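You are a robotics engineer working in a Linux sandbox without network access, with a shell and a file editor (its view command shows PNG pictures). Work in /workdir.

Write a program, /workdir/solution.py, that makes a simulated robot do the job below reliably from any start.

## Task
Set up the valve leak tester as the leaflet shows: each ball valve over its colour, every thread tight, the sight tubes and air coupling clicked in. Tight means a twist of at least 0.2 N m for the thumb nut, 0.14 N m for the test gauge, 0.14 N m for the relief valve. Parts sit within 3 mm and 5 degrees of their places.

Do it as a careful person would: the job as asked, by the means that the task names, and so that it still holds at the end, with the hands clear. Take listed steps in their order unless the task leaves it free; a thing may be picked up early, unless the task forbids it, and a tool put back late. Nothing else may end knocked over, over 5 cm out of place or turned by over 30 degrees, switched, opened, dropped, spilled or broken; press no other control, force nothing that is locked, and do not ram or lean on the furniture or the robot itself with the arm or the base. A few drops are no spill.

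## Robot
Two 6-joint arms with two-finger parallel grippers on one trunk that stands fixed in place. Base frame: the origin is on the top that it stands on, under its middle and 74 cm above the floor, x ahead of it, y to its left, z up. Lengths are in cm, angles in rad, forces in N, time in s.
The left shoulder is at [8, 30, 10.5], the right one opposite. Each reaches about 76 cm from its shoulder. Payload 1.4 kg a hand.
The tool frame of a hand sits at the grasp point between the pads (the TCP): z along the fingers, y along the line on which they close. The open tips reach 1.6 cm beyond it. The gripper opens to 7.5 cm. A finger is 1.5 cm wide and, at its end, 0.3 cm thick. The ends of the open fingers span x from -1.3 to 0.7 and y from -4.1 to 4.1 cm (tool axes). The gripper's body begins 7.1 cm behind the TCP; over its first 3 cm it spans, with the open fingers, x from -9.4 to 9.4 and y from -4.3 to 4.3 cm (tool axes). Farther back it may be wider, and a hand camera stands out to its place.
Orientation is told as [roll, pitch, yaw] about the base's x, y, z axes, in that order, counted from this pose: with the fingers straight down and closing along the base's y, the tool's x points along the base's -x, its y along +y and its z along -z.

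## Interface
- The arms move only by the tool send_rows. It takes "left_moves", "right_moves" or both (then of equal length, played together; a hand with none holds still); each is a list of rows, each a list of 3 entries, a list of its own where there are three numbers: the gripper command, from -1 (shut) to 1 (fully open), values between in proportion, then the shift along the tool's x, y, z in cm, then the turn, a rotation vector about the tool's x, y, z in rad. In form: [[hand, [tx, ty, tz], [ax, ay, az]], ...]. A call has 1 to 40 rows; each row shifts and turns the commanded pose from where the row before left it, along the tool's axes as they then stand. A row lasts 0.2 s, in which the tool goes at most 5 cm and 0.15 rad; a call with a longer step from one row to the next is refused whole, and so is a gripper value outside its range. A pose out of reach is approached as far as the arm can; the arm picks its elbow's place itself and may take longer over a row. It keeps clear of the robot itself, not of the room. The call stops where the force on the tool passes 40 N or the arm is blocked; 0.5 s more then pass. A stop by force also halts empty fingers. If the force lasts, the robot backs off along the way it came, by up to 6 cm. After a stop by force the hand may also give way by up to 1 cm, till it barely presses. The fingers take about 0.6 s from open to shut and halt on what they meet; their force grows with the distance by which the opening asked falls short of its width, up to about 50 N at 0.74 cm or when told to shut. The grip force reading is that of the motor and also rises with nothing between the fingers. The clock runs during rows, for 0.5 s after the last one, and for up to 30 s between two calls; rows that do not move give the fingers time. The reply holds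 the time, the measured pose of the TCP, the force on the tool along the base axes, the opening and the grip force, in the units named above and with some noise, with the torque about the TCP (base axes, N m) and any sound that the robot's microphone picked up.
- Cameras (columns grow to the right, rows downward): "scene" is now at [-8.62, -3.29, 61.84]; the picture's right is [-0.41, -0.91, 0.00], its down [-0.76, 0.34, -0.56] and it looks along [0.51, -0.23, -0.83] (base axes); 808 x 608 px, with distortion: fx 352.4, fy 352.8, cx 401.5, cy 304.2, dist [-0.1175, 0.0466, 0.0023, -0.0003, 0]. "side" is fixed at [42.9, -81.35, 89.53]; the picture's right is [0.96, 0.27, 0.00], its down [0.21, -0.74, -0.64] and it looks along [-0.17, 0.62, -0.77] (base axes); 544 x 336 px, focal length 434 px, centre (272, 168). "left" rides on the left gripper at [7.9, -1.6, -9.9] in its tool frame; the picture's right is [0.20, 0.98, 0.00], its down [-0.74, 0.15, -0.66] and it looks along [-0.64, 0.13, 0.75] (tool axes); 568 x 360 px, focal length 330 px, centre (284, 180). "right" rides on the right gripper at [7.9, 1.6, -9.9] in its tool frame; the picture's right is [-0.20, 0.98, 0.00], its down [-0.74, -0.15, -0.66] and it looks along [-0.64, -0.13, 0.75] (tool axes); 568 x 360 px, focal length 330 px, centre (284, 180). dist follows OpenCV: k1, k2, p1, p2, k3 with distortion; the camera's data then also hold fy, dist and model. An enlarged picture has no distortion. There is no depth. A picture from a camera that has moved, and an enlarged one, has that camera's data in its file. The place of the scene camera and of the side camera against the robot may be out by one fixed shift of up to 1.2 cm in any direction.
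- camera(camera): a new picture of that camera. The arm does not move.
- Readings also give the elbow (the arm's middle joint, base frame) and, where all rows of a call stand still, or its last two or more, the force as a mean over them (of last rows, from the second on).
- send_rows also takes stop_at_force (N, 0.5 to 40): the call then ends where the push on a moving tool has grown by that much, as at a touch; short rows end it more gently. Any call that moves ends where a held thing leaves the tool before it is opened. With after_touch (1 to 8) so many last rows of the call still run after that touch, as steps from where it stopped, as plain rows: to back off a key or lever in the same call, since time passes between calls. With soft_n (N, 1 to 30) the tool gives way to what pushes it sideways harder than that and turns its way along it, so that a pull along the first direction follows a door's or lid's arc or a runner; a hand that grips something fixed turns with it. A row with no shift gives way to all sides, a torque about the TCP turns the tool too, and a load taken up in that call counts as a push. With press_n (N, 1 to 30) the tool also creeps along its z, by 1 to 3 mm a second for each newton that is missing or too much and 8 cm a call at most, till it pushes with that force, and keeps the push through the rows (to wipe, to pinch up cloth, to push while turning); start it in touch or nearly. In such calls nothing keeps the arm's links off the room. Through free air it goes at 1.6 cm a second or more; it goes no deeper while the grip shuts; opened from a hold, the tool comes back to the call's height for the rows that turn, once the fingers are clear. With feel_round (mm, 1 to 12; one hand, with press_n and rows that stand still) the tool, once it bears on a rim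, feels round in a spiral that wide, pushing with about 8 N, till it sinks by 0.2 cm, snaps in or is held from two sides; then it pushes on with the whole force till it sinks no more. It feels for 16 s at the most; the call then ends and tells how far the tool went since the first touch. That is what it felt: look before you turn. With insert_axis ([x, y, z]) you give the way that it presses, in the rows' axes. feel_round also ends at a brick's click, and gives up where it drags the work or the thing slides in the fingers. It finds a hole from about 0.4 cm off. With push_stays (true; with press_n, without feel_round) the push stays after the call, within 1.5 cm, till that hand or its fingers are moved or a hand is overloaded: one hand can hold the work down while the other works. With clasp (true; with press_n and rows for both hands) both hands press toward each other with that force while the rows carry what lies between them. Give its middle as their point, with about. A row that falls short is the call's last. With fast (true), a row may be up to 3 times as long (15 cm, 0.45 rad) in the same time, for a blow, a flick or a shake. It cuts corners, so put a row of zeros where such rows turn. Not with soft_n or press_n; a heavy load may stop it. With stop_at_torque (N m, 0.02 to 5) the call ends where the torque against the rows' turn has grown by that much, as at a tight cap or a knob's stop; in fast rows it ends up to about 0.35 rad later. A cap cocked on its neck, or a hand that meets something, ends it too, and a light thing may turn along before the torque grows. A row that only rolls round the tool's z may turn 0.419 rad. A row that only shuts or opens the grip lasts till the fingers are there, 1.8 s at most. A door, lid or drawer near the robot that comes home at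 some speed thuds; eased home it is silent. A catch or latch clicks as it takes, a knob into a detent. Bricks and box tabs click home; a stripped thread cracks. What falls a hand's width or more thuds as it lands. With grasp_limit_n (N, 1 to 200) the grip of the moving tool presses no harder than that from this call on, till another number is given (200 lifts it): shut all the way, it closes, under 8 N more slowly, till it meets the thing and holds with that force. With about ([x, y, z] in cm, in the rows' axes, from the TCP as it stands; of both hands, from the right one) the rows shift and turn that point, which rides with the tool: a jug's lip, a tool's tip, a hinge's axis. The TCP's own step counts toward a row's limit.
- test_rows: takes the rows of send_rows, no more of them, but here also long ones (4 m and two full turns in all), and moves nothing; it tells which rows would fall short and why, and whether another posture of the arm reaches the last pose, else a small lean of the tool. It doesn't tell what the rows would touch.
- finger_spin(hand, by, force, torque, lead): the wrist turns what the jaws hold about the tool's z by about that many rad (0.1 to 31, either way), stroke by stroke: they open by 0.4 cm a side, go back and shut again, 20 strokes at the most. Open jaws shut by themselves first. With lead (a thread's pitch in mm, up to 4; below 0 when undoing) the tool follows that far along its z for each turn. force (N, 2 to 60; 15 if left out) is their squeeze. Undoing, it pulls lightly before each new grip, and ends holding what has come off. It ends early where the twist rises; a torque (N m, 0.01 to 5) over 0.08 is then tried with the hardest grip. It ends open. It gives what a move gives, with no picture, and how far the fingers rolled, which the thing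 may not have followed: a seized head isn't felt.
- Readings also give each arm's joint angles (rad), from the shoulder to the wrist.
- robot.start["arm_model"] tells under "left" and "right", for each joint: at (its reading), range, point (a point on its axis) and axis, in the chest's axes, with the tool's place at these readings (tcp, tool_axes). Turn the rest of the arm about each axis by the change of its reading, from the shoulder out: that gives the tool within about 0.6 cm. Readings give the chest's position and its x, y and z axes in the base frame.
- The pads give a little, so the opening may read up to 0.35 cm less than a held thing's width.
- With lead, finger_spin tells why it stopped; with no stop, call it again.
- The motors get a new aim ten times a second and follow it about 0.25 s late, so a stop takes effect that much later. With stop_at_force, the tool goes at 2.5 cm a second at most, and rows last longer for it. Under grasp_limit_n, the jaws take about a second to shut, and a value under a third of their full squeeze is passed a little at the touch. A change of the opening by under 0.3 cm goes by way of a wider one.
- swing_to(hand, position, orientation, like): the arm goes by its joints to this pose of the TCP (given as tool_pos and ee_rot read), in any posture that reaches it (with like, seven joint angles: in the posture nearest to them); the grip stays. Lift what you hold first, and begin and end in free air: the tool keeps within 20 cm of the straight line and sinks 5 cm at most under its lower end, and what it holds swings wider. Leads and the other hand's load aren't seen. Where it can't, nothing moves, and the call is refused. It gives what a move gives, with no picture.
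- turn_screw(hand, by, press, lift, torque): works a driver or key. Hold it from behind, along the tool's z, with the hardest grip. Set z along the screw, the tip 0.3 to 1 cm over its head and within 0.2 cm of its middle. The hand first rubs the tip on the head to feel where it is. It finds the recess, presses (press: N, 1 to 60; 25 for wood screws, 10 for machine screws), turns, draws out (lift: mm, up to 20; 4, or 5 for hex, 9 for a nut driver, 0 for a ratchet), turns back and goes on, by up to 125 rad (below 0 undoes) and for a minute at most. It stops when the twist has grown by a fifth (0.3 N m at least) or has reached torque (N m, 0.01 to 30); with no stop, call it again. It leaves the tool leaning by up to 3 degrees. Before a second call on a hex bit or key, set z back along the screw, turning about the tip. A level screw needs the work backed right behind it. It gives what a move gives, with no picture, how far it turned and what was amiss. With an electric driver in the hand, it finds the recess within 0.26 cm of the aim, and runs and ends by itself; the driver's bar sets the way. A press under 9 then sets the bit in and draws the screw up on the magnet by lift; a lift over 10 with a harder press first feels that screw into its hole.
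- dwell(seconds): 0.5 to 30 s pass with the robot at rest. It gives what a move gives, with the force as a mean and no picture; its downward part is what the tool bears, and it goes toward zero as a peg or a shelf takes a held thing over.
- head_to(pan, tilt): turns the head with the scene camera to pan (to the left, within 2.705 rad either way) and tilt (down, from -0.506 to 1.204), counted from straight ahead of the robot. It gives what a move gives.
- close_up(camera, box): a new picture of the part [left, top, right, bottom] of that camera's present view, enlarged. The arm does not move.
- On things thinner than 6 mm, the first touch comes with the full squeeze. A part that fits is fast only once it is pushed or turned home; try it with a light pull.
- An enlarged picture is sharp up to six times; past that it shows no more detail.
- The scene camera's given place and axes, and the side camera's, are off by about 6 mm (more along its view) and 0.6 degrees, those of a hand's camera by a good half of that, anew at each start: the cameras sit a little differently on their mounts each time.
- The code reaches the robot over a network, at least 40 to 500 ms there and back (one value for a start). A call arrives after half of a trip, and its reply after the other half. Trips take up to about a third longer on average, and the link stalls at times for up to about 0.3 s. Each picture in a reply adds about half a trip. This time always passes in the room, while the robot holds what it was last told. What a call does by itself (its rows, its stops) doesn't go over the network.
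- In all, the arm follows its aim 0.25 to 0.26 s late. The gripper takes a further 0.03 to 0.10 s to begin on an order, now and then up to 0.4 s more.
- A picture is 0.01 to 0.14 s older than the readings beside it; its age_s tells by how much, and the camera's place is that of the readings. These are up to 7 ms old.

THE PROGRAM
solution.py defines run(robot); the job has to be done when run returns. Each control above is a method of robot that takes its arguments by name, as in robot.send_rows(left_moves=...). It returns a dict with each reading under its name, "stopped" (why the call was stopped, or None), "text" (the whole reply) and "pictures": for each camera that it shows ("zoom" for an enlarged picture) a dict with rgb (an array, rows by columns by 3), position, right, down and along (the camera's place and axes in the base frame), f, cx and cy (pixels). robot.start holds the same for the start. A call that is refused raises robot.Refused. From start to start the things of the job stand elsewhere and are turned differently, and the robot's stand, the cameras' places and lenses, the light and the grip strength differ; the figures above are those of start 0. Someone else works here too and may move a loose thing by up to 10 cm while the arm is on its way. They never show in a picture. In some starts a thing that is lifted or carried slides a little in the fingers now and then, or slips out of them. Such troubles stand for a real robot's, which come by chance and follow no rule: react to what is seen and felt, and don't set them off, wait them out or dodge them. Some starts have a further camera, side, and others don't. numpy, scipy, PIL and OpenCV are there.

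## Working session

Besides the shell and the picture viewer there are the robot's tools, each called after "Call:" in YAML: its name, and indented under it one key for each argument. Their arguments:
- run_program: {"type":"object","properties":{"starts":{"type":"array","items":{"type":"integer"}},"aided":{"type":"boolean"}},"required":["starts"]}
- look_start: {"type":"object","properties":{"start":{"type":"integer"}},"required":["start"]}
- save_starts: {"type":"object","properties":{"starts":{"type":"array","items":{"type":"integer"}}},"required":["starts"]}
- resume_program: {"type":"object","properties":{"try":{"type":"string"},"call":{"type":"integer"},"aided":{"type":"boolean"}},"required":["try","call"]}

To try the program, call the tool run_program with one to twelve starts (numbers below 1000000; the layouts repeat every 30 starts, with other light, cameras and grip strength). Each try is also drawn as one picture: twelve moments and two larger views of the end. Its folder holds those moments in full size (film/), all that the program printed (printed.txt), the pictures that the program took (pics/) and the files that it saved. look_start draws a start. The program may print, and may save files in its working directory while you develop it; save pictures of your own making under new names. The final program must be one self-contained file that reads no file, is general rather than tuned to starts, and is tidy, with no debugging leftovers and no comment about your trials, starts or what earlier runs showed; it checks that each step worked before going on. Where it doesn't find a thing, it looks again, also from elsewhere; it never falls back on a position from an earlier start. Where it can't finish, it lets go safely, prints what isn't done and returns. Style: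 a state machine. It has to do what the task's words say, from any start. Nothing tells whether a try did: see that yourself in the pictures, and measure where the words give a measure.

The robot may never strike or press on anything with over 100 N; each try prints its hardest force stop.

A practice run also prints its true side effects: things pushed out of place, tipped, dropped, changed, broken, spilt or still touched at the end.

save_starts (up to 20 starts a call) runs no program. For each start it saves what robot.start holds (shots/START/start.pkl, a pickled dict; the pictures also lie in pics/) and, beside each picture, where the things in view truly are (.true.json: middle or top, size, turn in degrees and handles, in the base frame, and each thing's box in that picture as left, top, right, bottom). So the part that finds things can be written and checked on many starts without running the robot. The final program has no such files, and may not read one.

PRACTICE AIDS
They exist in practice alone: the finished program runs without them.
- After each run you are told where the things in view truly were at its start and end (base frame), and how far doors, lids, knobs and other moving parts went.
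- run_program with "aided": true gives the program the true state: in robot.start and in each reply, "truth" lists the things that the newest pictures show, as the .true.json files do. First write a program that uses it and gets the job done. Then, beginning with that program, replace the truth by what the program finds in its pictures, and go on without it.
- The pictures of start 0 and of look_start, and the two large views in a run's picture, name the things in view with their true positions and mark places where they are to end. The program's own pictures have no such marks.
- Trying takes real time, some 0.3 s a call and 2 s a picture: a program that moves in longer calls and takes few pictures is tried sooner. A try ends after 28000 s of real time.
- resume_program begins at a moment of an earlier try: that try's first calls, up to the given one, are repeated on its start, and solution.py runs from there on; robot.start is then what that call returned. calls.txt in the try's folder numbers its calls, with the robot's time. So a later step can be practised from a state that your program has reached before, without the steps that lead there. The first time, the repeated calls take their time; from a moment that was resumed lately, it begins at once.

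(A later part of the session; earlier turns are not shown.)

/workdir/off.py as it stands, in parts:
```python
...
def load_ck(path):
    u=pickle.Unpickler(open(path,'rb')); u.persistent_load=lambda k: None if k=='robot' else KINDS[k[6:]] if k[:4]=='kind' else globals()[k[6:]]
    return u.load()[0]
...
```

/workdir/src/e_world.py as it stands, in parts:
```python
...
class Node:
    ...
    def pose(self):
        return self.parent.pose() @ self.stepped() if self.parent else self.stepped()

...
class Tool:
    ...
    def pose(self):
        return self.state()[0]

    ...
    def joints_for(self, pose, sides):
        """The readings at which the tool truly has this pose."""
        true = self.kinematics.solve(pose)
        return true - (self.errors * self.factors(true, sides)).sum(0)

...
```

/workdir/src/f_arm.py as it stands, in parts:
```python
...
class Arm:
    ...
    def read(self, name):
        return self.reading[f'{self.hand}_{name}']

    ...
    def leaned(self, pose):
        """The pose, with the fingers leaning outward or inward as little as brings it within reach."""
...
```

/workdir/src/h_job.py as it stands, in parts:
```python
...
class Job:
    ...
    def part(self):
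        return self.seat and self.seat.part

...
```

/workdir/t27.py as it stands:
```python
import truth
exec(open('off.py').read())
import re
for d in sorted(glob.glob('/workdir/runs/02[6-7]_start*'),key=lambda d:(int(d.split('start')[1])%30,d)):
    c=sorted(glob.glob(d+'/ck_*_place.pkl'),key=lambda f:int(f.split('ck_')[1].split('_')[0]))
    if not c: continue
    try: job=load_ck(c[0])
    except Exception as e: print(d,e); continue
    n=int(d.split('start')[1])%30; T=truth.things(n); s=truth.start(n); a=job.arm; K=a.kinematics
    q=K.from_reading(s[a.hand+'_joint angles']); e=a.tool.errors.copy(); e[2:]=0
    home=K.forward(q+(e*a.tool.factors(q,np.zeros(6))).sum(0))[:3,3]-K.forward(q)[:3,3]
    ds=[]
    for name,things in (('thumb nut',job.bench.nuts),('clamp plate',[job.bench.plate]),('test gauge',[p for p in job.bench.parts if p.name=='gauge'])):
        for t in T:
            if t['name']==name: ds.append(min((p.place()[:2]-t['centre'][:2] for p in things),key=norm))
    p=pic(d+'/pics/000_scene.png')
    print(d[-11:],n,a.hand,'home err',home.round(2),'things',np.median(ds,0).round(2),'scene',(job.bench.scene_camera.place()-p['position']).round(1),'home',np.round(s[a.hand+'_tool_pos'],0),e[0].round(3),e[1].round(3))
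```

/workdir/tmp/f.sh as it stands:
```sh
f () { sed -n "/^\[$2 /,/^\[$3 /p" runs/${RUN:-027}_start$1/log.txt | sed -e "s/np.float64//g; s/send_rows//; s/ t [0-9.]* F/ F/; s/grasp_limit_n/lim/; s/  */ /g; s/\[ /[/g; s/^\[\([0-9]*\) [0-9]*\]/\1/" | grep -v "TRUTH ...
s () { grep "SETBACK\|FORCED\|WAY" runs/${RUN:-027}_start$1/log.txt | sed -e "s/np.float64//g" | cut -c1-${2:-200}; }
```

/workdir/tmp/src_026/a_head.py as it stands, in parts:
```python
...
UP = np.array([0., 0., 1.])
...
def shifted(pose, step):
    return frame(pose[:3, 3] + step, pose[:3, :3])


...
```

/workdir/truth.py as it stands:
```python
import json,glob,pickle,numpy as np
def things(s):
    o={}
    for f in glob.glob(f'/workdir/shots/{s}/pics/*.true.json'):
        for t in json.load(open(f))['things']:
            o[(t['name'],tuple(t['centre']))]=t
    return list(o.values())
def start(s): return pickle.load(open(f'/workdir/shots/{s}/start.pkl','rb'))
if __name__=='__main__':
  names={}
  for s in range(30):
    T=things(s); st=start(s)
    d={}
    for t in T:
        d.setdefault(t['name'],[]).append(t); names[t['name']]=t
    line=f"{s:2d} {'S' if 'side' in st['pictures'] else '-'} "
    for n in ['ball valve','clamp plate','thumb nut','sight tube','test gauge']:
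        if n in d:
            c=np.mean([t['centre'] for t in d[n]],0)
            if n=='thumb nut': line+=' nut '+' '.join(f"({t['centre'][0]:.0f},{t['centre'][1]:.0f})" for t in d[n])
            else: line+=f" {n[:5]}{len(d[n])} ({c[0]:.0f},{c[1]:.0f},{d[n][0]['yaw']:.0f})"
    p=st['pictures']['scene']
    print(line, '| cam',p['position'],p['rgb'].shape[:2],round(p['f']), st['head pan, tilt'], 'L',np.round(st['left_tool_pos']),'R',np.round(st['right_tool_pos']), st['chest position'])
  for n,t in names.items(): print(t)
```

```bash
cd /workdir; cat src/d_view.py; . tmp/f.sh; f 40 112 160 200 | grep -v "^[0-9]* [0-9]* F\|manifold"
```

```text
# ---------------------------------------------------------------- pictures

def log_colour(rgb):
    """Per pixel: red against green, blue against green, and the brightest channel, as logarithms."""
    level = np.log(rgb.astype(np.float32) + 6)
    return np.dstack([level[..., 0] - level[..., 1], level[..., 2] - level[..., 1], level.max(2)])


def mat_colour(rgb):
    """The colour of the green bench mat, which serves as this camera's white balance."""
    colours = log_colour(cv2.blur(rgb, (5, 5)))[::3, ::3].reshape(-1, 3)
    greenness = -(colours[:, 0] + colours[:, 1]) / 2
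    colours = colours[(greenness > .11) & (greenness < .32) & (colours[:, 2] > 4)]
    if len(colours) < 1500:
        return None
    centre = np.median(colours, 0)
    for _ in range(4):
        spread = norm((colours - centre)[:, :2])
        centre = np.median(colours[spread <= np.percentile(spread, 60)], 0)
    return centre


def ramp(value, zero, one):
    return np.clip((value - zero) / (one - zero), 0, 1)


class View:
    """One picture, freed of distortion, with its colour and edge maps."""

    def __init__(self, picture, mat, eye):
        rgb = picture['rgb']
        self.eye, self.mat = eye, mat
        self.focal = picture['f']
        self.centre = np.array([picture['cx'] - .5, picture['cy'] - .5])
        if picture.get('dist') is not None:
            ideal = np.array([[self.focal, 0, self.centre[0]], [0, self.focal, self.centre[1]], [0, 0, 1]])
            lens = ideal.copy()
            lens[1, 1] = picture.get('fy', self.focal)
            rgb = cv2.undistort(rgb, lens, np.array(picture['dist'], float), None, ideal)
        self.rgb = rgb
        self.size = np.array(rgb.shape[1::-1])
        self.smooth = cv2.GaussianBlur(np.sqrt(rgb.astype(np.float32) / 255), (0, 0), .7)
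        self.colours = self.classify()
        self.edge_maps = None

    @staticmethod
    def given_pose(picture):
        left, _, right = np.linalg.svd(np.array([picture['right'], picture['down'], picture['along']], float).T)
        return frame(picture['position'], left @ right)

    def shrunk(self, place, fineness):
        """This view with no more than so many pixels to the cm at a place."""
        scale = min(fineness * apply(inverse(self.eye.pose()), place)[2] / self.focal, 1)
        rgb = cv2.resize(self.rgb, None, fx=scale, fy=scale, interpolation=cv2.INTER_AREA)
        cx, cy = (self.centre + .5) * scale
        return View({'rgb': rgb, 'f': self.focal * scale, 'cx': cx, 'cy': cy}, self.mat, self.eye)

    def classify(self):
        red, blue, light = np.moveaxis(log_colour(cv2.GaussianBlur(self.rgb, (0, 0), .8)) - self.mat, 2, 0)
        red, blue = red - .2, blue - .08
        green, tint = -(red + blue) / 2, np.hypot(red, blue)
        maps = {MAT: ramp(np.hypot(red + .2, blue + .08), .16, .08) * ramp(light, -1.2, -.9),
                GREY: ramp(green, .1, .06) * ramp(tint, .3, .2) * ramp(light, -.75, -.5),
                BLACK: ramp(light, -.6, -.85) * ramp(tint, .4, .3),
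                ORANGE: ramp(red, .25, .4) * ramp(blue, -.25, -.4),
                GREEN: ramp(green, .28, .42) * ramp(red, -.25, -.4),
                BLUE: ramp(blue, .15, .35) * ramp(red, .15, 0),
                RED: ramp(red, .35, .6) * ramp(blue, -.45, -.3),
                BRASS: ramp(blue, -.18, -.33) * ramp(red, -.2, -.08) * ramp(red, .45, .3)}
        maps[ANY_VALVE] = np.max([maps[colour] for colour in VALVE_COLOURS], 0)
        return np.array([maps[colour] for colour in sorted(maps)], np.float32)

    def pixels(self, points):
        """Pixels of points that are given in the camera's frame."""
        return points[..., :2] / np.maximum(points[..., 2:], 1e-3) * self.focal + self.centre

    def project(self, points):
        return self.pixels(apply(inverse(self.eye.pose()), points))

    def contains(self, pixels, border=4):
        return ((pixels > border) & (pixels < self.size - 1 - border)).all(-1)

    def colour_at(self, pixels, colours):
        column, row = pixels.round().astype(int).T
        return self.colours[colours, row, column]

    def nearest_edges(self, pixels, normals, spread):
        """For each pixel the offset along its normal to a nearby edge, and a weight of trust."""
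        reach = int(np.ceil(2.5 * spread))
        steps = np.arange(-2 * reach - 2, 2 * reach + 3) * .5
        along = normals[:, ::-1] * [1, -1]
        profile = 0
        for aside in (-1, 0, 1):
            at = (pixels[:, None] + aside * along[:, None] + steps[:, None] * normals[:, None]).astype(np.float32)
            profile = profile + cv2.remap(self.smooth, at[..., 0], at[..., 1], cv2.INTER_LINEAR,
                                          borderMode=cv2.BORDER_REPLICATE) / 3
        slope = profile[:, 2:] - profile[:, :-2]
        strength = np.sqrt(slope.mean(2) ** 2 + 4 * slope.var(2))
        before, here, after = strength[:, :-2], strength[:, 1:-1], strength[:, 2:]
        peak = (here >= before) & (here > after)
        offsets = steps[2:-2] + .25 * peak * (before - after) / np.minimum(before - 2 * here + after, -1e-9)
        weights = peak * here ** 2 / (here ** 2 + .015 ** 2) * np.exp(-.5 * (offsets / spread) ** 2)
        best = np.arange(len(pixels)), weights.argmax(1)
        return offsets[best], weights[best]

    def edge_map(self, direction):
        """How strongly each pixel lies on an edge whose normal has one of eight directions."""
        if self.edge_maps is None:
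            dx, dy = (cv2.Sobel(self.smooth, cv2.CV_32F, *order) / 8 for order in ((1, 0), (0, 1)))
            xx, xy, yy = (dx * dx).mean(2), (dx * dy).mean(2), (dy * dy).mean(2)
            self.edge_maps = []
            for angle in np.arange(8) * PI / 8:
                cos, sin = float(np.cos(angle)), float(np.sin(angle))
                across = (cos * cos * xx + 2 * cos * sin * xy + sin * sin * yy).clip(0)
                edge = (np.sqrt(across) - np.sqrt((xx + yy - across).clip(0))).clip(0)
                self.edge_maps.append(cv2.GaussianBlur(edge / (edge + .01), (0, 0), 1.3))
        return self.edge_maps[direction]

    def best_shift(self, pixels, normals, spots, colours, reach, colour_weight=.4):
        """The shift in the picture at which the given edges and coloured spots match best."""
        def summed(layers, indices, places):
            total = np.zeros((2 * reach + 1,) * 2, np.float32)
            inside = self.contains(places, 0)
            for index in np.unique(indices[inside]):
                layer = np.pad(layers(index), reach)
                for x, y in places[inside & (indices == index)].round().astype(int):
                    total += layer[y:y + 2 * reach + 1, x:x + 2 * reach + 1]
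            return total / max(len(places), 1)
        directions = np.round(np.arctan2(normals[:, 1], normals[:, 0]) / PI * 8).astype(int) % 8
        score = summed(self.edge_map, directions, pixels)
        score += colour_weight * summed(self.colours.__getitem__, colours, spots)
        row, column = np.unravel_index(score.argmax(), score.shape)
        return np.array([column - reach, row - reach]), score.max()
112 RECOGNISE valve [-1.1 49.6 2.2] [(0.81, 62, [-1.2, 49.5, 1.8]), (0.81, 62, [-1.2, 49.5, 1.8]), (0.81, 62, [-1.2, 49.5, 1.8]), (0.81, 62, [-1.2, 49.5, 1.8])] 3s
112 STATE place ball valve 3
112 WAY lean 61.891 at [-1.2 49.5 1.8] grip -22.918 1.300 tool tilt 38.970 cost 0 rest False 9s
113 miss [-0.13 -0. -0. ] deg [-0.1 0. 0.4] lag [-1 4 7 -7 -8 -6] at [-2.9 48.2 5.6]
114 fit 69 valve 1 0.840 rate [0.84 1. 68. ] moved [-0.1 0.29 0.23] 0.0s
114 STATE pick_up ball valve 3
115 miss [0.04 -0.17 0.01] deg [-0.3 -0.1 0.3] lag [-10 11 5 -11 -8 9] at [-2.8 48.2 3.6]
116 fit 70 valve 1 0.830 rate [0.83 1. 68. ] moved [-0.04 0.1 -0.07] 0.1s
117 miss [0.04 -0.17 -0.14] deg [-0.5 -0.4 0. ] lag [-10 1 3 -13 -8 14] at [-2.9 48.3 3.4]
118 1 {'lim': 30.0} F [-2.6, 0.9, 1.2] M [-0.04, 0.0, 0.0] o 1.200 22.500
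119 miss [0.03 0.03 0.13] deg [0.1 0.1 -0.1] lag [-3 -7 -8 2 -8 4] at [-2.9 48.5 6. ]
120 fit 71 valve 1 0.810 rate [0.51 0.88 53. ] moved [0. 0. 0.] 0.0s
120 fit 71 valve 1 0.830 rate [0.51 0.88 53. ] moved [0. 0. 0.] 0.1s
120 fit 71 valve 1 0.810 rate [0.81 1. 53. ] moved [0.03 0.04 0.07] 0.0s
120 STATE carry ball valve 3
121 miss [0.22 0.18 0.04] deg [0.4 -0.3 0.5] lag [-7 9 8 -6 3 7] at [16.1 36.4 8.3]
122 fit 72 valve 1 0.760 rate [0.75 1. 53. ] moved [0. 0. 0.] 0.0s
122 fit 72 valve 1 0.790 rate [0.75 1. 53. ] moved [0. 0. 0.] 0.1s
122 fit 72 valve 1 0.760 rate [0.76 1. 53. ] moved [-0.01 -0. 0.01] 0.0s
122 STATE align ball valve 3
123 miss [0.06 0.1 -0.04] deg [0. -0.1 -0.1] lag [3 4 10 -5 -5 -1] at [16. 36.4 7.4]
123 OFF 2.100 [0.065 0.097 2.065] lean 0.007 held [-0.753 0.01 2.384]
124 fit 73 valve 1 0.810 rate [0.79 1. 53. ] moved [0. 0. 0.] 0.0s
124 fit 73 valve 1 0.820 rate [0.79 1. 53. ] moved [0. 0. 0.] 0.1s
124 fit 73 valve 1 0.810 rate [0.81 1. 53. ] moved [-0. 0. -0.04] 0.0s
124 STATE insert ball valve 3
125 miss [-0.02 -0.01 0.04] deg [0.1 -0. -0. ] lag [3 10 8 -7 -7 -3] at [15.9 36.3 6.7]
125 OFF 1.332 [-0.016 -0.006 1.369] lean 0.010 held [-0.768 0.01 2.417]
126 miss [-0.07 -0.04 0.01] deg [-0.2 0.2 0.1] lag [1 5 8 -9 -7 4] at [15.8 36.3 6.1]
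126 OFF 0.719 [-0.073 -0.041 0.726] lean 0.012 held [-0.768 0.01 2.417]
127 miss [0.02 -0.03 0.11] deg [-0.2 0.1 0.2] lag [-7 6 11 -12 -4 6] at [15.9 36.3 5.5]
127 OFF 0.076 [0.018 -0.036 0.184] lean 0.010 held [-0.768 0.01 2.417]
128 miss [-0.04 -0.1 0.34] deg [-0.3 0.3 0.1] lag [-5 10 17 -25 6 -7] at [15.9 36.2 5.5]
128 OFF -0.200 [-0.048 -0.106 0.138] lean 0.014 held [-0.768 0.01 2.417]
128 STATE align ball valve 3
129 miss [0.06 0.08 0.03] deg [0.2 -0.1 0.1] lag [3 -7 -8 6 -3 -7] at [16. 36.4 7.5]
129 OFF 2.100 [0.064 0.087 2.128] lean 0.011 held [-0.768 0.01 2.417]
130 fit 74 valve 1 0.810 rate [0.8 1. 53. ] moved [0. 0. 0.] 0.0s
130 fit 74 valve 1 0.820 rate [0.8 1. 53. ] moved [0. 0. 0.] 0.1s
130 fit 74 valve 1 0.810 rate [0.81 1. 52. ] moved [-0. 0. -0.02] 0.0s
131 miss [0.06 0.02 -0.01] deg [0.1 0.1 0. ] lag [6 6 9 -4 -7 -8] at [15.9 36.3 7.2]
131 STATE insert ball valve 3
132 miss [-0.03 -0.05 0.1 ] deg [-0.1 0.2 0. ] lag [4 8 10 -12 -7 -6] at [15.9 36.3 6.7]
132 OFF 1.237 [-0.035 -0.048 1.334] lean 0.012 held [-0.779 0.012 2.433]
133 miss [-0.04 -0.02 0.03] deg [-0. 0.2 0. ] lag [4 7 9 -9 -8 -6] at [15.8 36.3 6.1]
133 OFF 0.684 [-0.043 -0.023 0.715] lean 0.013 held [-0.779 0.012 2.433]
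134 miss [-0.03 0. 0.12] deg [-0.2 0.3 -0.1] lag [4 4 14 -14 -8 -4] at [15.9 36.3 5.5]
134 OFF 0.065 [-0.038 -0.001 0.185] lean 0.013 held [-0.779 0.012 2.433]
135 miss [-0.04 0.03 0.36] deg [-0.2 0.3 0. ] lag [2 7 21 -25 -8 -4] at [15.9 36.3 5.5]
135 OFF -0.200 [-0.046 0.025 0.155] lean 0.014 held [-0.779 0.012 2.433]
135 STATE align ball valve 3
136 miss [0.1 0.11 0. ] deg [0.5 -0.1 -0.1] lag [-3 -6 -8 8 -7 -6] at [16. 36.4 7.5]
136 OFF 2.100 [0.098 0.116 2.108] lean 0.013 held [-0.779 0.012 2.433]
137 fit 75 valve 1 0.820 rate [0.82 1. 52. ] moved [0. 0. 0.] 0.0s
137 fit 75 valve 1 0.820 rate [0.82 1. 52. ] moved [0. 0. 0.] 0.1s
137 fit 75 valve 1 0.820 rate [0.82 1. 52. ] moved [-0. -0. -0.01] 0.0s
138 miss [0.02 0.01 -0. ] deg [0.2 -0.1 -0. ] lag [4 10 8 -5 -6 -4] at [15.9 36.3 7.3]
138 STATE insert ball valve 3
139 miss [-0.03 -0.06 0.02] deg [-0.2 0.1 -0.1] lag [4 6 8 -9 -6 -4] at [15.9 36.3 6.6]
139 OFF 1.251 [-0.028 -0.064 1.272] lean 0.011 held [-0.782 0.013 2.441]
140 miss [-0.03 -0.05 0.01] deg [-0. 0. -0.2] lag [4 8 7 -7 -6 -2] at [15.8 36.3 6. ]
140 OFF 0.622 [-0.031 -0.055 0.628] lean 0.009 held [-0.782 0.013 2.441]
141 miss [0. -0.03 0.19] deg [-0. 0.2 0.4] lag [2 11 12 -15 -6 4] at [15.9 36.3 5.5]
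141 OFF -0.022 [-0.005 -0.027 0.166] lean 0.012 held [-0.782 0.013 2.441]
142 miss [-0.05 -0.1 0.35] deg [-0.1 0.2 0. ] lag [-5 15 15 -23 -6 -6] at [15.8 36.2 5.5]
142 OFF -0.200 [-0.051 -0.097 0.145] lean 0.011 held [-0.782 0.013 2.441]
142 STATE align ball valve 3
143 miss [0.11 0.11 0.01] deg [0.4 -0.2 -0.1] lag [6 -5 -8 8 -6 -6] at [16. 36.4 7.5]
143 OFF 2.100 [0.117 0.113 2.115] lean 0.013 held [-0.782 0.013 2.441]
144 fit 76 valve 1 0.820 rate [0.82 1. 52. ] moved [0. 0. 0.] 0.0s
144 fit 76 valve 1 0.820 rate [0.82 1. 52. ] moved [0. 0. 0.] 0.1s
144 fit 76 valve 1 0.820 rate [0.82 1. 52. ] moved [-0. 0. -0.01] 0.0s
145 miss [0.03 0.05 0.08] deg [0.2 -0.2 -0.1] lag [3 11 11 -8 -6 -2] at [15.9 36.4 7.4]
145 STATE insert ball valve 3
146 miss [0.02 -0.06 0.09] deg [-0.3 0.3 0.6] lag [1 6 10 -12 -4 2] at [15.9 36.3 6.8]
146 OFF 1.336 [0.01 -0.069 1.426] lean 0.013 held [-0.788 0.014 2.448]
147 miss [-0.04 -0.08 0.03] deg [-0.2 0. -0.3] lag [-5 6 8 -9 7 0] at [15.8 36.2 6.2]
147 OFF 0.776 [-0.041 -0.087 0.802] lean 0.009 held [-0.788 0.014 2.448]
148 miss [-0.03 -0.04 0.03] deg [-0.1 0.3 0.5] lag [1 8 8 -9 5 2] at [15.8 36.3 5.5]
148 OFF 0.152 [-0.043 -0.045 0.184] lean 0.015 held [-0.788 0.014 2.448]
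149 miss [-0.01 -0.05 0.35] deg [-0.1 0.2 0. ] lag [-5 12 17 -23 -6 -6] at [15.9 36.3 5.5]
149 OFF -0.200 [-0.012 -0.057 0.147] lean 0.011 held [-0.788 0.014 2.448]
149 STATE align ball valve 3
150 miss [0.06 0.04 0.03] deg [0.3 -0.1 0. ] lag [5 -4 -9 6 -6 -7] at [15.9 36.3 7.5]
150 OFF 2.100 [0.066 0.045 2.13 ] lean 0.012 held [-0.788 0.014 2.448]
151 fit 77 valve 1 0.820 rate [0.82 1. 52. ] moved [0. 0. 0.] 0.0s
151 fit 77 valve 1 0.830 rate [0.82 1. 52. ] moved [0. 0. 0.] 0.1s
151 fit 77 valve 1 0.820 rate [0.82 1. 52. ] moved [0. 0. -0.] 0.0s
152 miss [0.03 0.01 0.04] deg [0.1 -0.2 -0. ] lag [2 11 8 -6 -4 -2] at [15.9 36.3 7.3]
152 STATE insert ball valve 3
153 miss [-0.03 -0.07 0.06] deg [0. 0.3 0.2] lag [-4 10 7 -10 4 4] at [15.8 36.2 6.7]
153 OFF 1.291 [-0.039 -0.073 1.346] lean 0.014 held [-0.79 0.014 2.451]
154 miss [-0.01 0.01 0.12] deg [-0.1 0.1 0.2] lag [2 7 12 -12 -6 -6] at [15.9 36.3 6.2]
154 OFF 0.696 [-0.011 0.009 0.816] lean 0.011 held [-0.79 0.014 2.451]
155 miss [0.02 -0.09 0.03] deg [-0.3 0.1 -0.2] lag [-2 4 9 -9 -5 -4] at [15.9 36.2 5.6]
155 OFF 0.166 [0.017 -0.091 0.199] lean 0.010 held [-0.79 0.014 2.451]
156 miss [-0.05 -0.08 0.36] deg [-0.3 0.2 -0.1] lag [4 11 17 -25 5 -4] at [15.8 36.2 5.5]
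156 OFF -0.200 [-0.052 -0.083 0.159] lean 0.012 held [-0.79 0.014 2.451]
156 SETBACK Setback('the valve does not go in') ['insert:2009']
156 STATE recover ball valve 3
157 dwell {'seconds': 1} F [1.1, 2.4, 5.9] M [0.12, 0.03, -0.04] o 1.180 27.500
158 swing_to F [1.1, 1.4, 3.9] M [0.03, 0.12, -0.01] o 1.180 27.700
159 miss [0.03 0.01 0.01] deg [0.2 0. -0.3] lag [-1 -8 -8 5 4 -4] at [15.9 36.3 8.3]
160 fit 78 valve 1 0.820 rate [0.82 1. 52. ] moved [0. 0. 0.] 0.1s
```

```bash
cd /workdir; . tmp/f.sh; f 40 236 283 200 | grep -v "^[0-9]* [0-9]* F\|fit .* valve 1\| miss"; grep "TRUTH" runs/027_start40/log.txt | sed 's/np.float64//g' | grep -o "^\[[0-9]* \|('ball valve[^)]*)" | tr '\n' ' ' | sed 's/\[\([0-9]*\)  /\n\1 /g; s/ball valve//g' | cut -c1-260
```

```text
238 fit 113 manifold 6 0.870 rate [0.87 1. 413. ] moved [-0.04 -0.03 -0.01] 0.2s
238 SEATED 0.071 [5.354 -0.004 0.071] 0.002
238 STATE place ball valve 6
240 fit 114 valve tray 2 0.890 rate [0.89 1. 126. ] moved [0.06 -0.07 -0.02] 0.1s
240 STATE pick_up ball valve 6
242 fit 115 valve tray 2 0.910 rate [0.91 1. 109. ] moved [0.03 0.04 -0.02] 0.1s
244 1 {'lim': 30.0} F [1.1, 0.6, 0.0] M [0.01, -0.01, 0.03] o 1.180 26.800
246 fit 116 manifold 6 0.000 rate [0. 1. 0.] moved [0. 0. 0.] 0.0s
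246 STATE carry ball valve 6
248 fit 117 manifold 6 0.840 rate [0.84 1. 406. ] moved [-0.11 -0.12 -0.07] 0.1s
248 STATE align ball valve 6
249 OFF 2.100 [0.078 -0.056 2.069] lean 0.008 held [-0.265 -0.001 2.429]
250 fit 118 manifold 6 0.840 rate [0.84 1. 368. ] moved [-0.02 -0.01 0.01] 0.2s
250 STATE insert ball valve 6
251 OFF 1.413 [-0.047 0.005 1.485] lean 0.013 held [-0.263 -0.004 2.43 ]
252 OFF 0.835 [-0.099 -0.054 0.828] lean 0.017 held [-0.263 -0.004 2.43 ]
253 OFF 0.178 [-0.057 -0.059 0.226] lean 0.016 held [-0.263 -0.004 2.43 ]
254 OFF -0.200 [0.02 -0.068 0.196] lean 0.012 held [-0.263 -0.004 2.43 ]
254 STATE align ball valve 6
255 OFF 2.100 [-0.034 -0.036 2.116] lean 0.011 held [-0.263 -0.004 2.43 ]
256 fit 119 manifold 6 0.850 rate [0.85 1. 366. ] moved [-0.04 -0.08 -0.04] 0.1s
257 STATE insert ball valve 6
258 OFF 1.196 [-0.044 -0.051 1.161] lean 0.019 held [-0.264 -0.006 2.431]
259 OFF 0.511 [-0.089 0.006 0.554] lean 0.017 held [-0.264 -0.006 2.431]
260 OFF -0.096 [-0.055 -0.077 0.195] lean 0.015 held [-0.264 -0.006 2.431]
261 OFF -0.200 [-0.053 -0.06 0.192] lean 0.015 held [-0.264 -0.006 2.431]
261 STATE align ball valve 6
262 OFF 2.100 [0.008 -0.051 2.199] lean 0.012 held [-0.264 -0.006 2.431]
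263 fit 120 manifold 6 0.850 rate [0.85 1. 379. ] moved [-0.07 -0.01 -0.03] 0.2s
264 STATE insert ball valve 6
265 OFF 1.179 [-0.08 -0.094 1.092] lean 0.013 held [-0.264 -0.008 2.431]
266 OFF 0.442 [-0.118 -0.05 0.399] lean 0.018 held [-0.264 -0.008 2.431]
267 OFF -0.200 [-0.006 -0.083 0.183] lean 0.013 held [-0.264 -0.008 2.431]
268 OFF -0.200 [-0.033 -0.073 0.173] lean 0.014 held [-0.264 -0.008 2.431]
268 STATE align ball valve 6
269 OFF 2.100 [-0.023 -0.04 2.129] lean 0.011 held [-0.264 -0.008 2.431]
270 fit 121 manifold 6 0.850 rate [0.85 1. 368. ] moved [-0.03 -0.05 -0.02] 0.1s
270 STATE insert ball valve 6
271 OFF 1.474 [-0.064 -0.012 1.552] lean 0.014 held [-0.265 -0.008 2.431]
272 OFF 0.902 [-0.083 -0.014 0.893] lean 0.018 held [-0.265 -0.008 2.431]
273 OFF 0.243 [-0.1 -0.062 0.251] lean 0.019 held [-0.265 -0.008 2.431]
274 OFF -0.200 [-0.002 -0.026 0.166] lean 0.015 held [-0.265 -0.008 2.431]
274 STATE align ball valve 6
275 OFF 2.100 [-0.008 -0.049 2.198] lean 0.012 held [-0.265 -0.008 2.431]
276 fit 122 manifold 6 0.860 rate [0.86 1. 373. ] moved [-0.05 -0.02 -0.03] 0.2s
277 STATE insert ball valve 6
278 OFF 1.195 [-0.051 -0.041 1.175] lean 0.016 held [-0.264 -0.009 2.433]
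279 OFF 0.525 [-0.148 -0.038 0.499] lean 0.020 held [-0.264 -0.009 2.433]
280 OFF -0.151 [-0.069 -0.042 0.185] lean 0.018 held [-0.264 -0.009 2.433]
281 OFF -0.200 [-0.029 -0.077 0.17 ] lean 0.016 held [-0.264 -0.009 2.433]
281 SETBACK Setback('the valve does not go in') ['insert:2009']
281 STATE recover ball valve 6
282 dwell {'seconds': 1} F [1.3, -0.2, 6.7] M [-0.03, -0.05, -0.04] o 1.180 26.700
283 swing_to F [1.3, -2.0, 3.8] M [0.02, 0.05, -0.02] o 1.180 26.300

78 ('', [13.1, 60.6, 2.3], 173.0, 0) ('', [18.3, 64.6, 2.3], 173.0, 0) ('', [21.3, 38.0, 4.1], -4.0, 119) ('', [13.7, 65.1, 2.3], 173.0, 0) ('', [15.7, 43.0, 2.8], 169.0, 0) ('', [15.7, 39.4, 2.8], 170.0, 0) 
156 ('', [13.1, 60.6, 2.3], 173.0, 0) ('', [18.3, 64.6, 2.3], 173.0, 0) ('', [15.7, 35.8, 2.8], 36.0, 1) ('', [13.7, 65.1, 2.3], 173.0, 0) ('', [15.7, 43.0, 2.8], 169.0, 0) ('', [15.7, 39.4, 2.8], 170.0, 0) 
281 ('', [15.7, 28.6, 2.8], 68.0, 0) ('', [15.7, 25.0, 2.8], 57.0, 0) ('', [15.7, 35.8, 2.8], -74.0, 0) ('', [15.7, 32.2, 2.8], 129.0, 0) ('', [15.7, 43.0, 2.8], 169.0, 0) ('', [15.7, 39.4, 2.8], 170.0, 0) 
319 ('', [15.7, 28.6, 2.8], 68.0, 0) ('', [15.7, 25.0, 2.8], 56.0, 0) ('', [15.7, 35.8, 2.8], -74.0, 0) ('', [15.7, 32.2, 2.8], 129.0, 0) ('', [15.7, 43.0, 2.8], 169.0, 0) ('', [15.7, 39.4, 2.8], 170.0, 0) 
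357 ('', [15.7, 28.6, 2.8], 68.0, 0) ('', [15.7, 25.0, 2.8], 56.0, 0) ('', [15.7, 35.8, 2.8], -74.0, 0) ('', [15.7, 32.2, 2.8], 129.0, 0) ('', [15.7, 43.0, 2.8], 169.0, 0) ('', [15.7, 39.4, 2.8], 170.0, 0) 
439 ('', [15.7, 28.6, 2.8], 68.0, 0) ('', [15.7, 25.0, 2.8], -79.0, 0) ('', [15.7, 35.8, 2.8], -74.0, 0) ('', [15.7, 32.2, 2.8], 129.0, 0) ('', [15.7, 43.0, 2.8], 169.0, 0) ('', [15.7, 39.4, 2.8], 170.0, 0) 
520 ('', [15.7, 28.6, 2.8], 68.0, 0) ('', [15.7, 25.0, 2.8], 134.0, 0) ('', [15.7, 35.8, 2.8], -74.0, 0) ('', [15.7, 32.2, 2.8], 129.0, 0) ('', [15.7, 43.0, 2.8], 169.0, 0) ('', [15.7, 39.4, 2.8], 170.0, 0) 
572 ('', [15.7, 28.6, 2.8], 68.0, 0) ('', [-1.8, 48.3, 1.7], 130.0, 0) ('', [15.7, 35.8, 2.8], -74.0, 0) ('', [15.7, 32.2, 2.8], 129.0, 0) ('', [15.7, 43.0, 2.8], 169.0, 0) ('', [15.7, 39.4, 2.8], 170.0, 0) 
```

```bash
cd /workdir; . tmp/f.sh; f 44 733 742 200 | grep -v "^[0-9]* [0-9]* F"; cat > t29.py <<'E'
exec(open('t24.py').read().split("if __name__")[0])
job=load_ck('/workdir/runs/027_start44/ck_740_recover.pkl'); a=job.arm; P=job.planner
print(a.joints,a.pose(),job.part.local)
for dz in range(0,14):
    p=shifted(a.pose(),dz*UP); q=a.tool.joints_for(p,np.zeros(6))
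    try: l=a.leaned(p); s=a.tool.joints_for(l,np.zeros(6))
    except Setback: s=None
    print(dz,q,s)
E
python3 t29.py; grep -h -B3 "would meet\|can't take" runs/027_start{33,44,45,51}/log.txt | grep "STATE\|would meet\|can't take" | sed 's/np.float64//g; s/send_rows.*o [0-9.]* [0-9.]*//' | cut -c1-200
```

```text
733 RECOGNISE tube [1.7 48.1 1.5] [(0.66, 94, [1.6, 47.6, 1.6]), (0.65, 94, [1.6, 47.7, 1.5]), (0.65, 94, [1.6, 47.6, 1.6]), (0.64, 94, [1.6, 47.6, 1.6])] 2s
733 STATE place sight tube 5
733 WAY lean 94.261 at [1.6 47.7 1.6] grip -45.837 2.050 tool tilt 48.426 cost 0 rest False 14s
734 miss [0.04 -0.05 0.1 ] deg [0.1 0.1 -0.3] lag [2 10 7 -12 7 7] at [4.2 46.7 5.5]
735 fit 245 finger 2 0.670 rate [0.67 1. 254. ] moved [0. 0. -0.] 0.1s
735 fit 245 tube 1 0.790 rate [0.79 0.96 92. ] moved [-0.17 0.1 0.09] 0.0s
735 STATE pick_up sight tube 5
736 miss [0.04 -0.01 -0.02] deg [0.1 -0.3 0.1] lag [3 10 6 -8 11 11] at [4.1 46.9 2.3]
737 fit 246 tube 1 0.650 rate [0.65 1. 92. ] moved [-0.02 0.08 -0.03] 0.0s
738 1 {'lim': 30.0} F [-0.6, -1.2, 2.0] M [-0.12, -0.08, 0.0] o 1.950 29.300
739 miss [-0.09 -0.08 -0.05] deg [-0.2 0.1 0.2] lag [3 -6 -11 6 7 4] at [4. 46.8 4.3]
740 fit 247 finger 2 0.660 rate [0.66 1. 213. ] moved [-0. -0.01 0. ] 0.1s
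740 fit 247 tube 1 0.700 rate [0.65 1. 79. ] moved [0. 0. 0.] 0.1s
740 fit 247 tube 1 0.730 rate [0.65 1. 79. ] moved [0. 0. 0.] 0.2s
740 fit 247 tube 1 0.720 rate [0.72 1. 79. ] moved [0.04 -0.02 -0.15] 0.1s
740 fit 247 manifold 17 0.000 rate [0. 1. 0.] moved [0. 0. 0.] 0.0s
740 STATE carry sight tube 5
740 SETBACK Setback('a place is out of reach') ['carry:1986', 'travel:1635', 'plan_line:1103', 'leaned:1028']
740 STATE recover sight tube 5
741 dwell {'seconds': 1} F [0.0, 0.6, -3.5] M [-0.03, -0.05, 0.0] o 1.950 29.700
742 swing_to F [0.3, -0.6, -1.1] M [0.0, -0.03, -0.02] o 1.950 29.200
[ 1.101 -0.297  2.529  1.122  2.393  1.834] [[ 0.616 -0.311 -0.724  3.969]
 [-0.23  -0.95   0.212 46.769]
 [-0.753  0.036 -0.657  4.316]
 [ 0.     0.     0.     1.   ]] [[-0.714  0.002  0.7   -2.679]
 [-0.     1.    -0.004  0.005]
 [-0.7   -0.003 -0.714  4.107]
 [ 0.     0.     0.     1.   ]]
0 [ 1.098 -0.292  2.527  1.125  2.391  1.835] [ 1.098 -0.292  2.527  1.125  2.391  1.835]
1 [ 1.098 -0.31   2.496  1.173  2.391  1.835] [ 1.098 -0.31   2.496  1.173  2.391  1.835]
2 [ 1.098 -0.325  2.464  1.221  2.391  1.835] [ 1.098 -0.325  2.464  1.221  2.391  1.835]
3 [ 1.098 -0.339  2.432  1.267  2.391  1.835] [ 1.098 -0.339  2.432  1.267  2.391  1.835]
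4 [ 1.098 -0.349  2.398  1.312  2.391  1.835] [ 1.098 -0.349  2.398  1.312  2.391  1.835]
5 [ 1.098 -0.358  2.363  1.355  2.391  1.835] [ 1.098 -0.358  2.363  1.355  2.391  1.835]
6 [ 1.098 -0.365  2.327  1.398  2.391  1.835] [ 1.098 -0.365  2.327  1.398  2.391  1.835]
7 [ 1.098 -0.37   2.29   1.44   2.391  1.835] [ 1.098 -0.37   2.29   1.44   2.391  1.835]
8 [ 1.098 -0.373  2.252  1.481  2.391  1.835] [ 1.098 -0.373  2.252  1.481  2.391  1.835]
9 [ 1.098 -0.374  2.213  1.521  2.391  1.835] None
10 [ 1.098 -0.374  2.173  1.56   2.391  1.835] None
11 [ 1.098 -0.372  2.133  1.599  2.391  1.835] None
12 [ 1.098 -0.368  2.091  1.638  2.391  1.835] None
13 [ 1.098 -0.364  2.048  1.676  2.391  1.835] None
[741 1415] STATE lay_down air coupling
[742 1415]   N
[344 842]    left hand out of reach, approached as far as the arm can: row 1 (row 1: the arm can't take that pose from this posture; short by 0.0 cm and 0.07 rad)
[514 1045]    left hand out of reach, approached as far as the arm can: row 1 (row 1: the arm can't take that pose from this posture; short by 0.0 cm and 0.07 rad)
[623 1265]    left hand out of reach, approached as far as the arm can: row 1 (row 1: the arm can't take that pose from this posture; short by 0.0 cm and 0.105 rad)
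[782 1557]    left hand out of reach, approached as far as the arm can: row 1 (row 1: the arm can't take that pose from this posture; short by 0.0 cm and 0.07 rad)
[273 660] STATE study thumb nut 2
[274 660]    left hand out of reach, approached as far as the arm can: row 6 (row 6: the arm would meet the robot's body; short by 0.6 cm and 0.122 rad)
```

```bash
cd /workdir; . tmp/f.sh; grep -c "can't take" runs/02[4-7]_start*/log.txt | grep -v ":0"; f 45 338 348 260; f 44 338 348 260
```

```text
runs/024_start15/log.txt:1
runs/026_start12/log.txt:1
runs/026_start15/log.txt:4
runs/027_start44/log.txt:1
runs/027_start45/log.txt:3
338 13 F [0.9, -2.8, 1.1] M [-0.03, -0.05, -0.01] o 4.180 0.000
338 miss [-0.05 -0.12 -0.04] deg [0.2 0.8 -0.1] lag [17 -31 29 11 -4 -1] at [15.6 20.1 6.9]
339 fit 109 manifold 10 0.760 rate [0.76 0.94 390. ] moved [-0.03 -0.02 -0.03] 0.2s
339 SEATED 0.251 [13.791 0.078 1.751] 0.016
340 1 {'lim': 14} F [1.1, -0.9, 1.3] M [0.03, -0.02, -0.04] o 2.700 13.800
341 13 F [-3.8, 2.5, -5.4] M [-0.02, -0.04, 0.09] o 2.690 12.800
341 miss [-0.14 0.07 -0.12] deg [1.3 1. -0.2] lag [3 -23 -2 -13 2 -15] at [15.5 20.3 6.8]
342 1 F [-0.4, 0.9, -2.9] M [0.03, 0.06, 0.06] o 4.180 0.000
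343 13 F [1.9, -0.1, -0.5] M [-0.03, 0.03, -0.07] o 4.180 0.100
343 miss [-0.11 -0.04 -0.14] deg [0.3 0.7 0.2] lag [16 -26 26 12 -6 -5] at [15.5 20.2 6.8]
344 fit 110 manifold 10 0.760 rate [0.76 0.95 374. ] moved [0.01 -0.05 -0. ] 0.2s
344 SEATED 0.218 [13.791 0.077 1.718] 0.016
345 1 {'lim': 14} F [0.9, -1.0, 0.4] M [0.02, 0.07, -0.03] o 2.700 9.600
346 13 F [-1.1, 2.1, -4.4] M [0.02, -0.02, 0.09] o 2.690 8.700
346 miss [0.01 -0.1 -0.15] deg [0.7 0.8 -0.1] lag [-1 -22 -3 -4 5 -14] at [15.6 20.1 6.7]
347 1 F [-0.8, 0.6, -1.8] M [0.05, 0.03, 0.04] o 4.180 0.000
348 13 F [1.8, -1.1, 0.3] M [-0.01, -0.02, -0.06] o 4.180 0.100
338 4 F [-0.6, 1.1, 3.7] M [0.13, 0.07, 0.28] o 2.610 50.400
338 miss [-0.09 -0.03 0.08] deg [0. 0.3 2.3] lag [-13 6 18 -15 9 -46] at [25.8 20.5 6.8]
339 4 F [-0.8, 0.6, 4.6] M [0.15, -0.08, 0.34] o 2.610 49.900
339 miss [-0.1 -0. 0.07] deg [-0. 0.2 2.2] lag [-14 7 16 -14 11 -44] at [25.8 20.5 6.8]
340 4 F [-1.6, 1.5, 2.7] M [0.03, -0.06, 0.37] o 2.610 50.100
340 miss [-0.13 0.01 0.08] deg [-0. 0.2 2.7] lag [-15 8 16 -14 11 -50] at [25.8 20.5 6.8]
341 5 F [0.4, 1.3, 3.7] M [0.02, 0.03, 0.4] o 2.610 50.100
341 miss [-0.08 0.02 0.07] deg [0. 0.1 2.7] lag [-15 8 15 -12 9 -51] at [25.8 20.5 6.8]
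342 5 F [0.4, 0.0, 7.5] M [-0.02, -0.06, 0.44] o 2.650 50.300
342 miss [-0.1 -0.01 0.07] deg [-0.1 0.1 2.9] lag [-16 8 16 -12 11 -54] at [25.8 20.5 6.8]
343 5 F [0.7, 0.6, 6.6] M [-0.09, -0.03, 0.49] o 2.650 49.400
343 miss [-0.08 -0. 0.06] deg [-0.1 0.2 3. ] lag [-17 7 17 -12 12 -54] at [25.8 20.5 6.8]
344 1 F [-0.3, 0.4, 0.4] M [-0.02, -0.02, 0.03] o 4.130 0.000 left hand out of reach, approached as far as the arm can: row 1 (row 1: the arm can't take that pose from this posture; short by 0.0 cm and 0.07 rad)
345 swing_to F [0.2, -0.4, 1.2] M [0.02, 0.03, 0.04] o 4.130 0.100
346 5 F [-0.3, -0.4, -1.9] M [0.02, -0.04, 0.0] o 4.130 0.100
346 miss [-0.07 0.1 0.03] deg [-0.1 -0.1 0. ] lag [1 -9 -11 6 -4 8] at [25.7 20.7 8.8]
347 fit 118 manifold 10 0.720 rate [0.72 0.92 309. ] moved [-0.07 -0.03 -0.08] 0.2s
347 SEATED -0.049 [13.791 0.008 1.451] 0.027
347 STATE tighten thumb nut 1
348 31 F [0.3, -0.6, 1.4] M [0.0, 0.08, -0.01] o 4.130 0.000
```

```bash
cd /workdir; python3 - <<'E'
import truth, numpy as np
for n in range(30):
    s=truth.start(n); print(n,np.round(s['left_tool_pos']),np.round(s['right_tool_pos']),end=' | ' if n%2==0 else '\n')
E
ls -d runs/*_start0 runs/*_start30 2>/dev/null | tail; sed -i "s#02\[6-7\]_start\*#'+sys.argv[1]+'#" t27.py; sed -i "s#^    ds=\[\]#    q2=K.solve(frame([39.6,30*K.side,12.2],FINGERS_DOWN)); print('canonical',(K.forward(q2+(e*a.tool.factors(q2,np.zeros(6))).sum(0))[:3,3]-K.forward(q2)[:3,3]).round(2),end=' '); ds=[]#" t27.py; python3 t27.py '02[45]_start*' | cut -c1-150
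```

```text
0 [40. 30. 12.] [ 16. -54.  13.] | 1 [40. 30. 12.] [ 40. -30.  12.]
2 [40. 30. 12.] [ 40. -30.  12.] | 3 [40. 30. 12.] [ 40. -30.  12.]
4 [40. 30. 13.] [ 40. -30.  12.] | 5 [40. 30. 12.] [ 39. -30.  12.]
6 [31. 30. 12.] [ 40. -30.  12.] | 7 [30. 30. 13.] [ 39. -30.  13.]
8 [40. 30. 12.] [ 40. -30.  12.] | 9 [40. 30. 11.] [ 40. -30.  12.]
10 [40. 30. 12.] [ 40. -30.  12.] | 11 [30. 30. 13.] [ 40. -30.  12.]
12 [40. 30. 13.] [ 39. -30.  13.] | 13 [40. 30. 12.] [ 40. -30.  12.]
14 [40. 30. 12.] [ 40. -30.  12.] | 15 [40. 30. 12.] [ 40. -30.  12.]
16 [40. 30. 11.] [ 40. -30.  12.] | 17 [40. 30. 12.] [ 40. -30.  12.]
18 [40. 30. 12.] [ 40. -30.  12.] | 19 [40. 30. 12.] [ 40. -30.  12.]
20 [40. 30. 13.] [ 39. -30.  13.] | 21 [40. 30. 13.] [ 39. -30.  13.]
22 [40. 30. 12.] [ 40. -30.  12.] | 23 [39. 30. 12.] [ 40. -30.  12.]
24 [40. 30. 12.] [ 40. -30.  12.] | 25 [40. 30. 12.] [ 40. -30.  12.]
26 [40. 30. 12.] [ 40. -30.  12.] | 27 [39. 30. 12.] [ 40. -30.  12.]
28 [40. 30. 12.] [ 40. -30.  12.] | 29 [40. 30. 12.] [ 40. -30.  12.]
runs/003_start0
runs/023_start0
runs/025_start0
canonical [ 0.   -0.21 -0.16] /024_start5 5 left home err [ 0.   -0.21 -0.17] things [-0.09 -0.09] scene [-1.2  0.1  0. ] home [40. 30. 12.] [-0.004  
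canonical [-0.63 -0.36  0.26] /024_start6 6 right home err [-0.63 -0.37  0.26] things [-0.6 -0.3] scene [-1.1 -0.   0.4] home [ 40. -30.  12.] [-0.005
canonical [1.08 0.28 0.29] /024_start7 7 right home err [1.06 0.28 0.26] things [0.89 0.27] scene [ 1.3 -0.6 -0.3] home [ 39. -30.  13.] [ 0.011 -0.00
canonical [ 0.99 -0.47  0.06] /024_start8 8 left home err [ 0.98 -0.48  0.05] things [ 1.1  -0.39] scene [ 1.5 -0.3  0.2] home [40. 30. 12.] [ 0.003  
canonical [ 0.32  0.24 -0.2 ] 024_start10 10 left home err [ 0.32  0.24 -0.2 ] things [0.16 0.12] scene [ 0.3  0.3 -0.1] home [40. 30. 12.] [-0.002  0
canonical [-1.06  0.28  0.3 ] 024_start11 11 right home err [-1.05  0.26  0.32] things [-0.83  0.46] scene [-0.9  0.8  0.5] home [ 40. -30.  12.] [-0.
canonical [-0.68  0.52  0.16] 024_start12 12 left home err [-0.68  0.53  0.16] things [-0.58  0.65] scene [-0.8 -0.4 -0. ] home [40. 30. 13.] [ 0.011 
canonical [-0.31  0.36  0.18] 024_start13 13 left home err [-0.31  0.37  0.18] things [-0.35  0.36] scene [-0.7  0.6  0.3] home [40. 30. 12.] [ 0.008 
canonical [0.24 0.01 0.25] 024_start14 14 left home err [0.23 0.01 0.25] things [0.34 0.11] scene [-0.1 -0.4 -0.1] home [40. 30. 12.] [-0.011  0.003 -
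canonical [-0.04  0.19  0.04] 024_start15 15 left home err [-0.04  0.19  0.04] things [-0.17  0.13] scene [-0.3  0.5  0.8] home [40. 30. 12.] [-0.    
canonical [ 0.36 -0.34  0.24] 024_start16 16 left home err [ 0.37 -0.34  0.23] things [ 0.66 -0.29] scene [ 0.6  0.4 -0. ] home [40. 30. 11.] [-0.01  
```

```bash
cd /workdir; ls runs/025_start0 runs/023_start0 | grep -v "^v[0-9]" | head -40; grep -h "vs truth" runs/02[35]_start0/log.txt | head -3 | cut -c1-400;  grep -h "fit.*\(plate\|nut\)" runs/025_start0/log.txt | head -5;  python3 t27.py '02[35]_start0' | cut -c1-250; sed -n 1,30p runs/025_start0/printed.txt
```

```text
runs/023_start0:
calls.txt
ck_1006_recover.pkl
ck_1021_recover.pkl
ck_1036_recover.pkl
ck_1052_recover.pkl
ck_1067_recover.pkl
ck_1082_recover.pkl
ck_1119_recover.pkl
ck_1131_recover.pkl
ck_1185_recover.pkl
ck_1198_recover.pkl
ck_1211_recover.pkl
ck_1248_recover.pkl
ck_1261_recover.pkl
ck_127_place.pkl
ck_1318_recover.pkl
ck_1331_recover.pkl
ck_1343_recover.pkl
ck_152_place.pkl
ck_238_recover.pkl
ck_373_place.pkl
ck_458_recover.pkl
ck_530_recover.pkl
ck_602_recover.pkl
ck_674_recover.pkl
ck_746_recover.pkl
ck_818_recover.pkl
ck_890_recover.pkl
ck_980_place.pkl
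ck_989_recover.pkl
fail_008_nut.pkl
fail_014_nut.pkl
fail_017_nut.pkl
fail_235_coupl.pkl
fail_249_manif.pkl
film
film.png
lag.txt
log.txt
[3 0] fit 3 plate 1 0.890 rate [  0.31   1.   292.  ] moved [0. 0. 0.] 0.5s
[3 0] fit 3 plate 1 0.680 rate [  0.25   0.78 292.  ] moved [0. 0. 0.] 0.6s
[3 0] fit 3 plate 1 0.890 rate [  0.28   0.89 292.  ] moved [0. 0. 0.] 0.5s
[3 0] fit 3 plate 1 0.890 rate [  0.31   1.   292.  ] moved [0. 0. 0.] 0.5s
[3 0] fit 3 plate 1 0.890 rate [  0.29   0.89 292.  ] moved [0. 0. 0.] 0.5s
canonical [-0.11 -0.23  0.29] /023_start0 0 right home err [-0.26 -0.1   0.24] things [-0.03 -0.14] scene [-0.1  0.2 -0.4] home [ 16. -54.  13.] [ 0.007  0.007 -0.012  0.017 -0.028 -0.001] [ 0.    -0.011 -0.003  0.004  0.004  0.   ]
DROP ball valve 1 [ 26.5 -11.3   8.6] ([24.8, -10.8, 4.5], 0)
DROP thumb nut 1 [11.1  4.3  8.5] ([11.6, 4.3, 0.8], 0)
DROP gauge [31.7 -7.9  4.8] ([31.4, -8.2, 4.8], 0)
DROP ball valve 3 [ 31.7 -16.8   7.8] ([32.2, -14.1, 4.1], 119)
DROP relief valve [ 38.4 -14.3   4.8] None
DROP sight tube 2 [ 29.1 -14.    6.6] ([31.2, -11.3, 4.0], 93)
DROP air coupling [ 43.9 -19.5   5. ] None
DROP ball valve 5 [11.  -9.5  8.8] ([11.2, -9.9, 2.3], 0)
DROP thumb nut 2 [33.8  7.4  8.5] ([43.5, 28.8, 0.8], 180)
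DROP sight tube 5 [ 41.6 -37.7   9. ] ([38.6, -40.1, 3.0], 87)
DROP clamp plate [ 33.  -17.9   9.2] ([37.1, -11.8, 4.8], 47)
```

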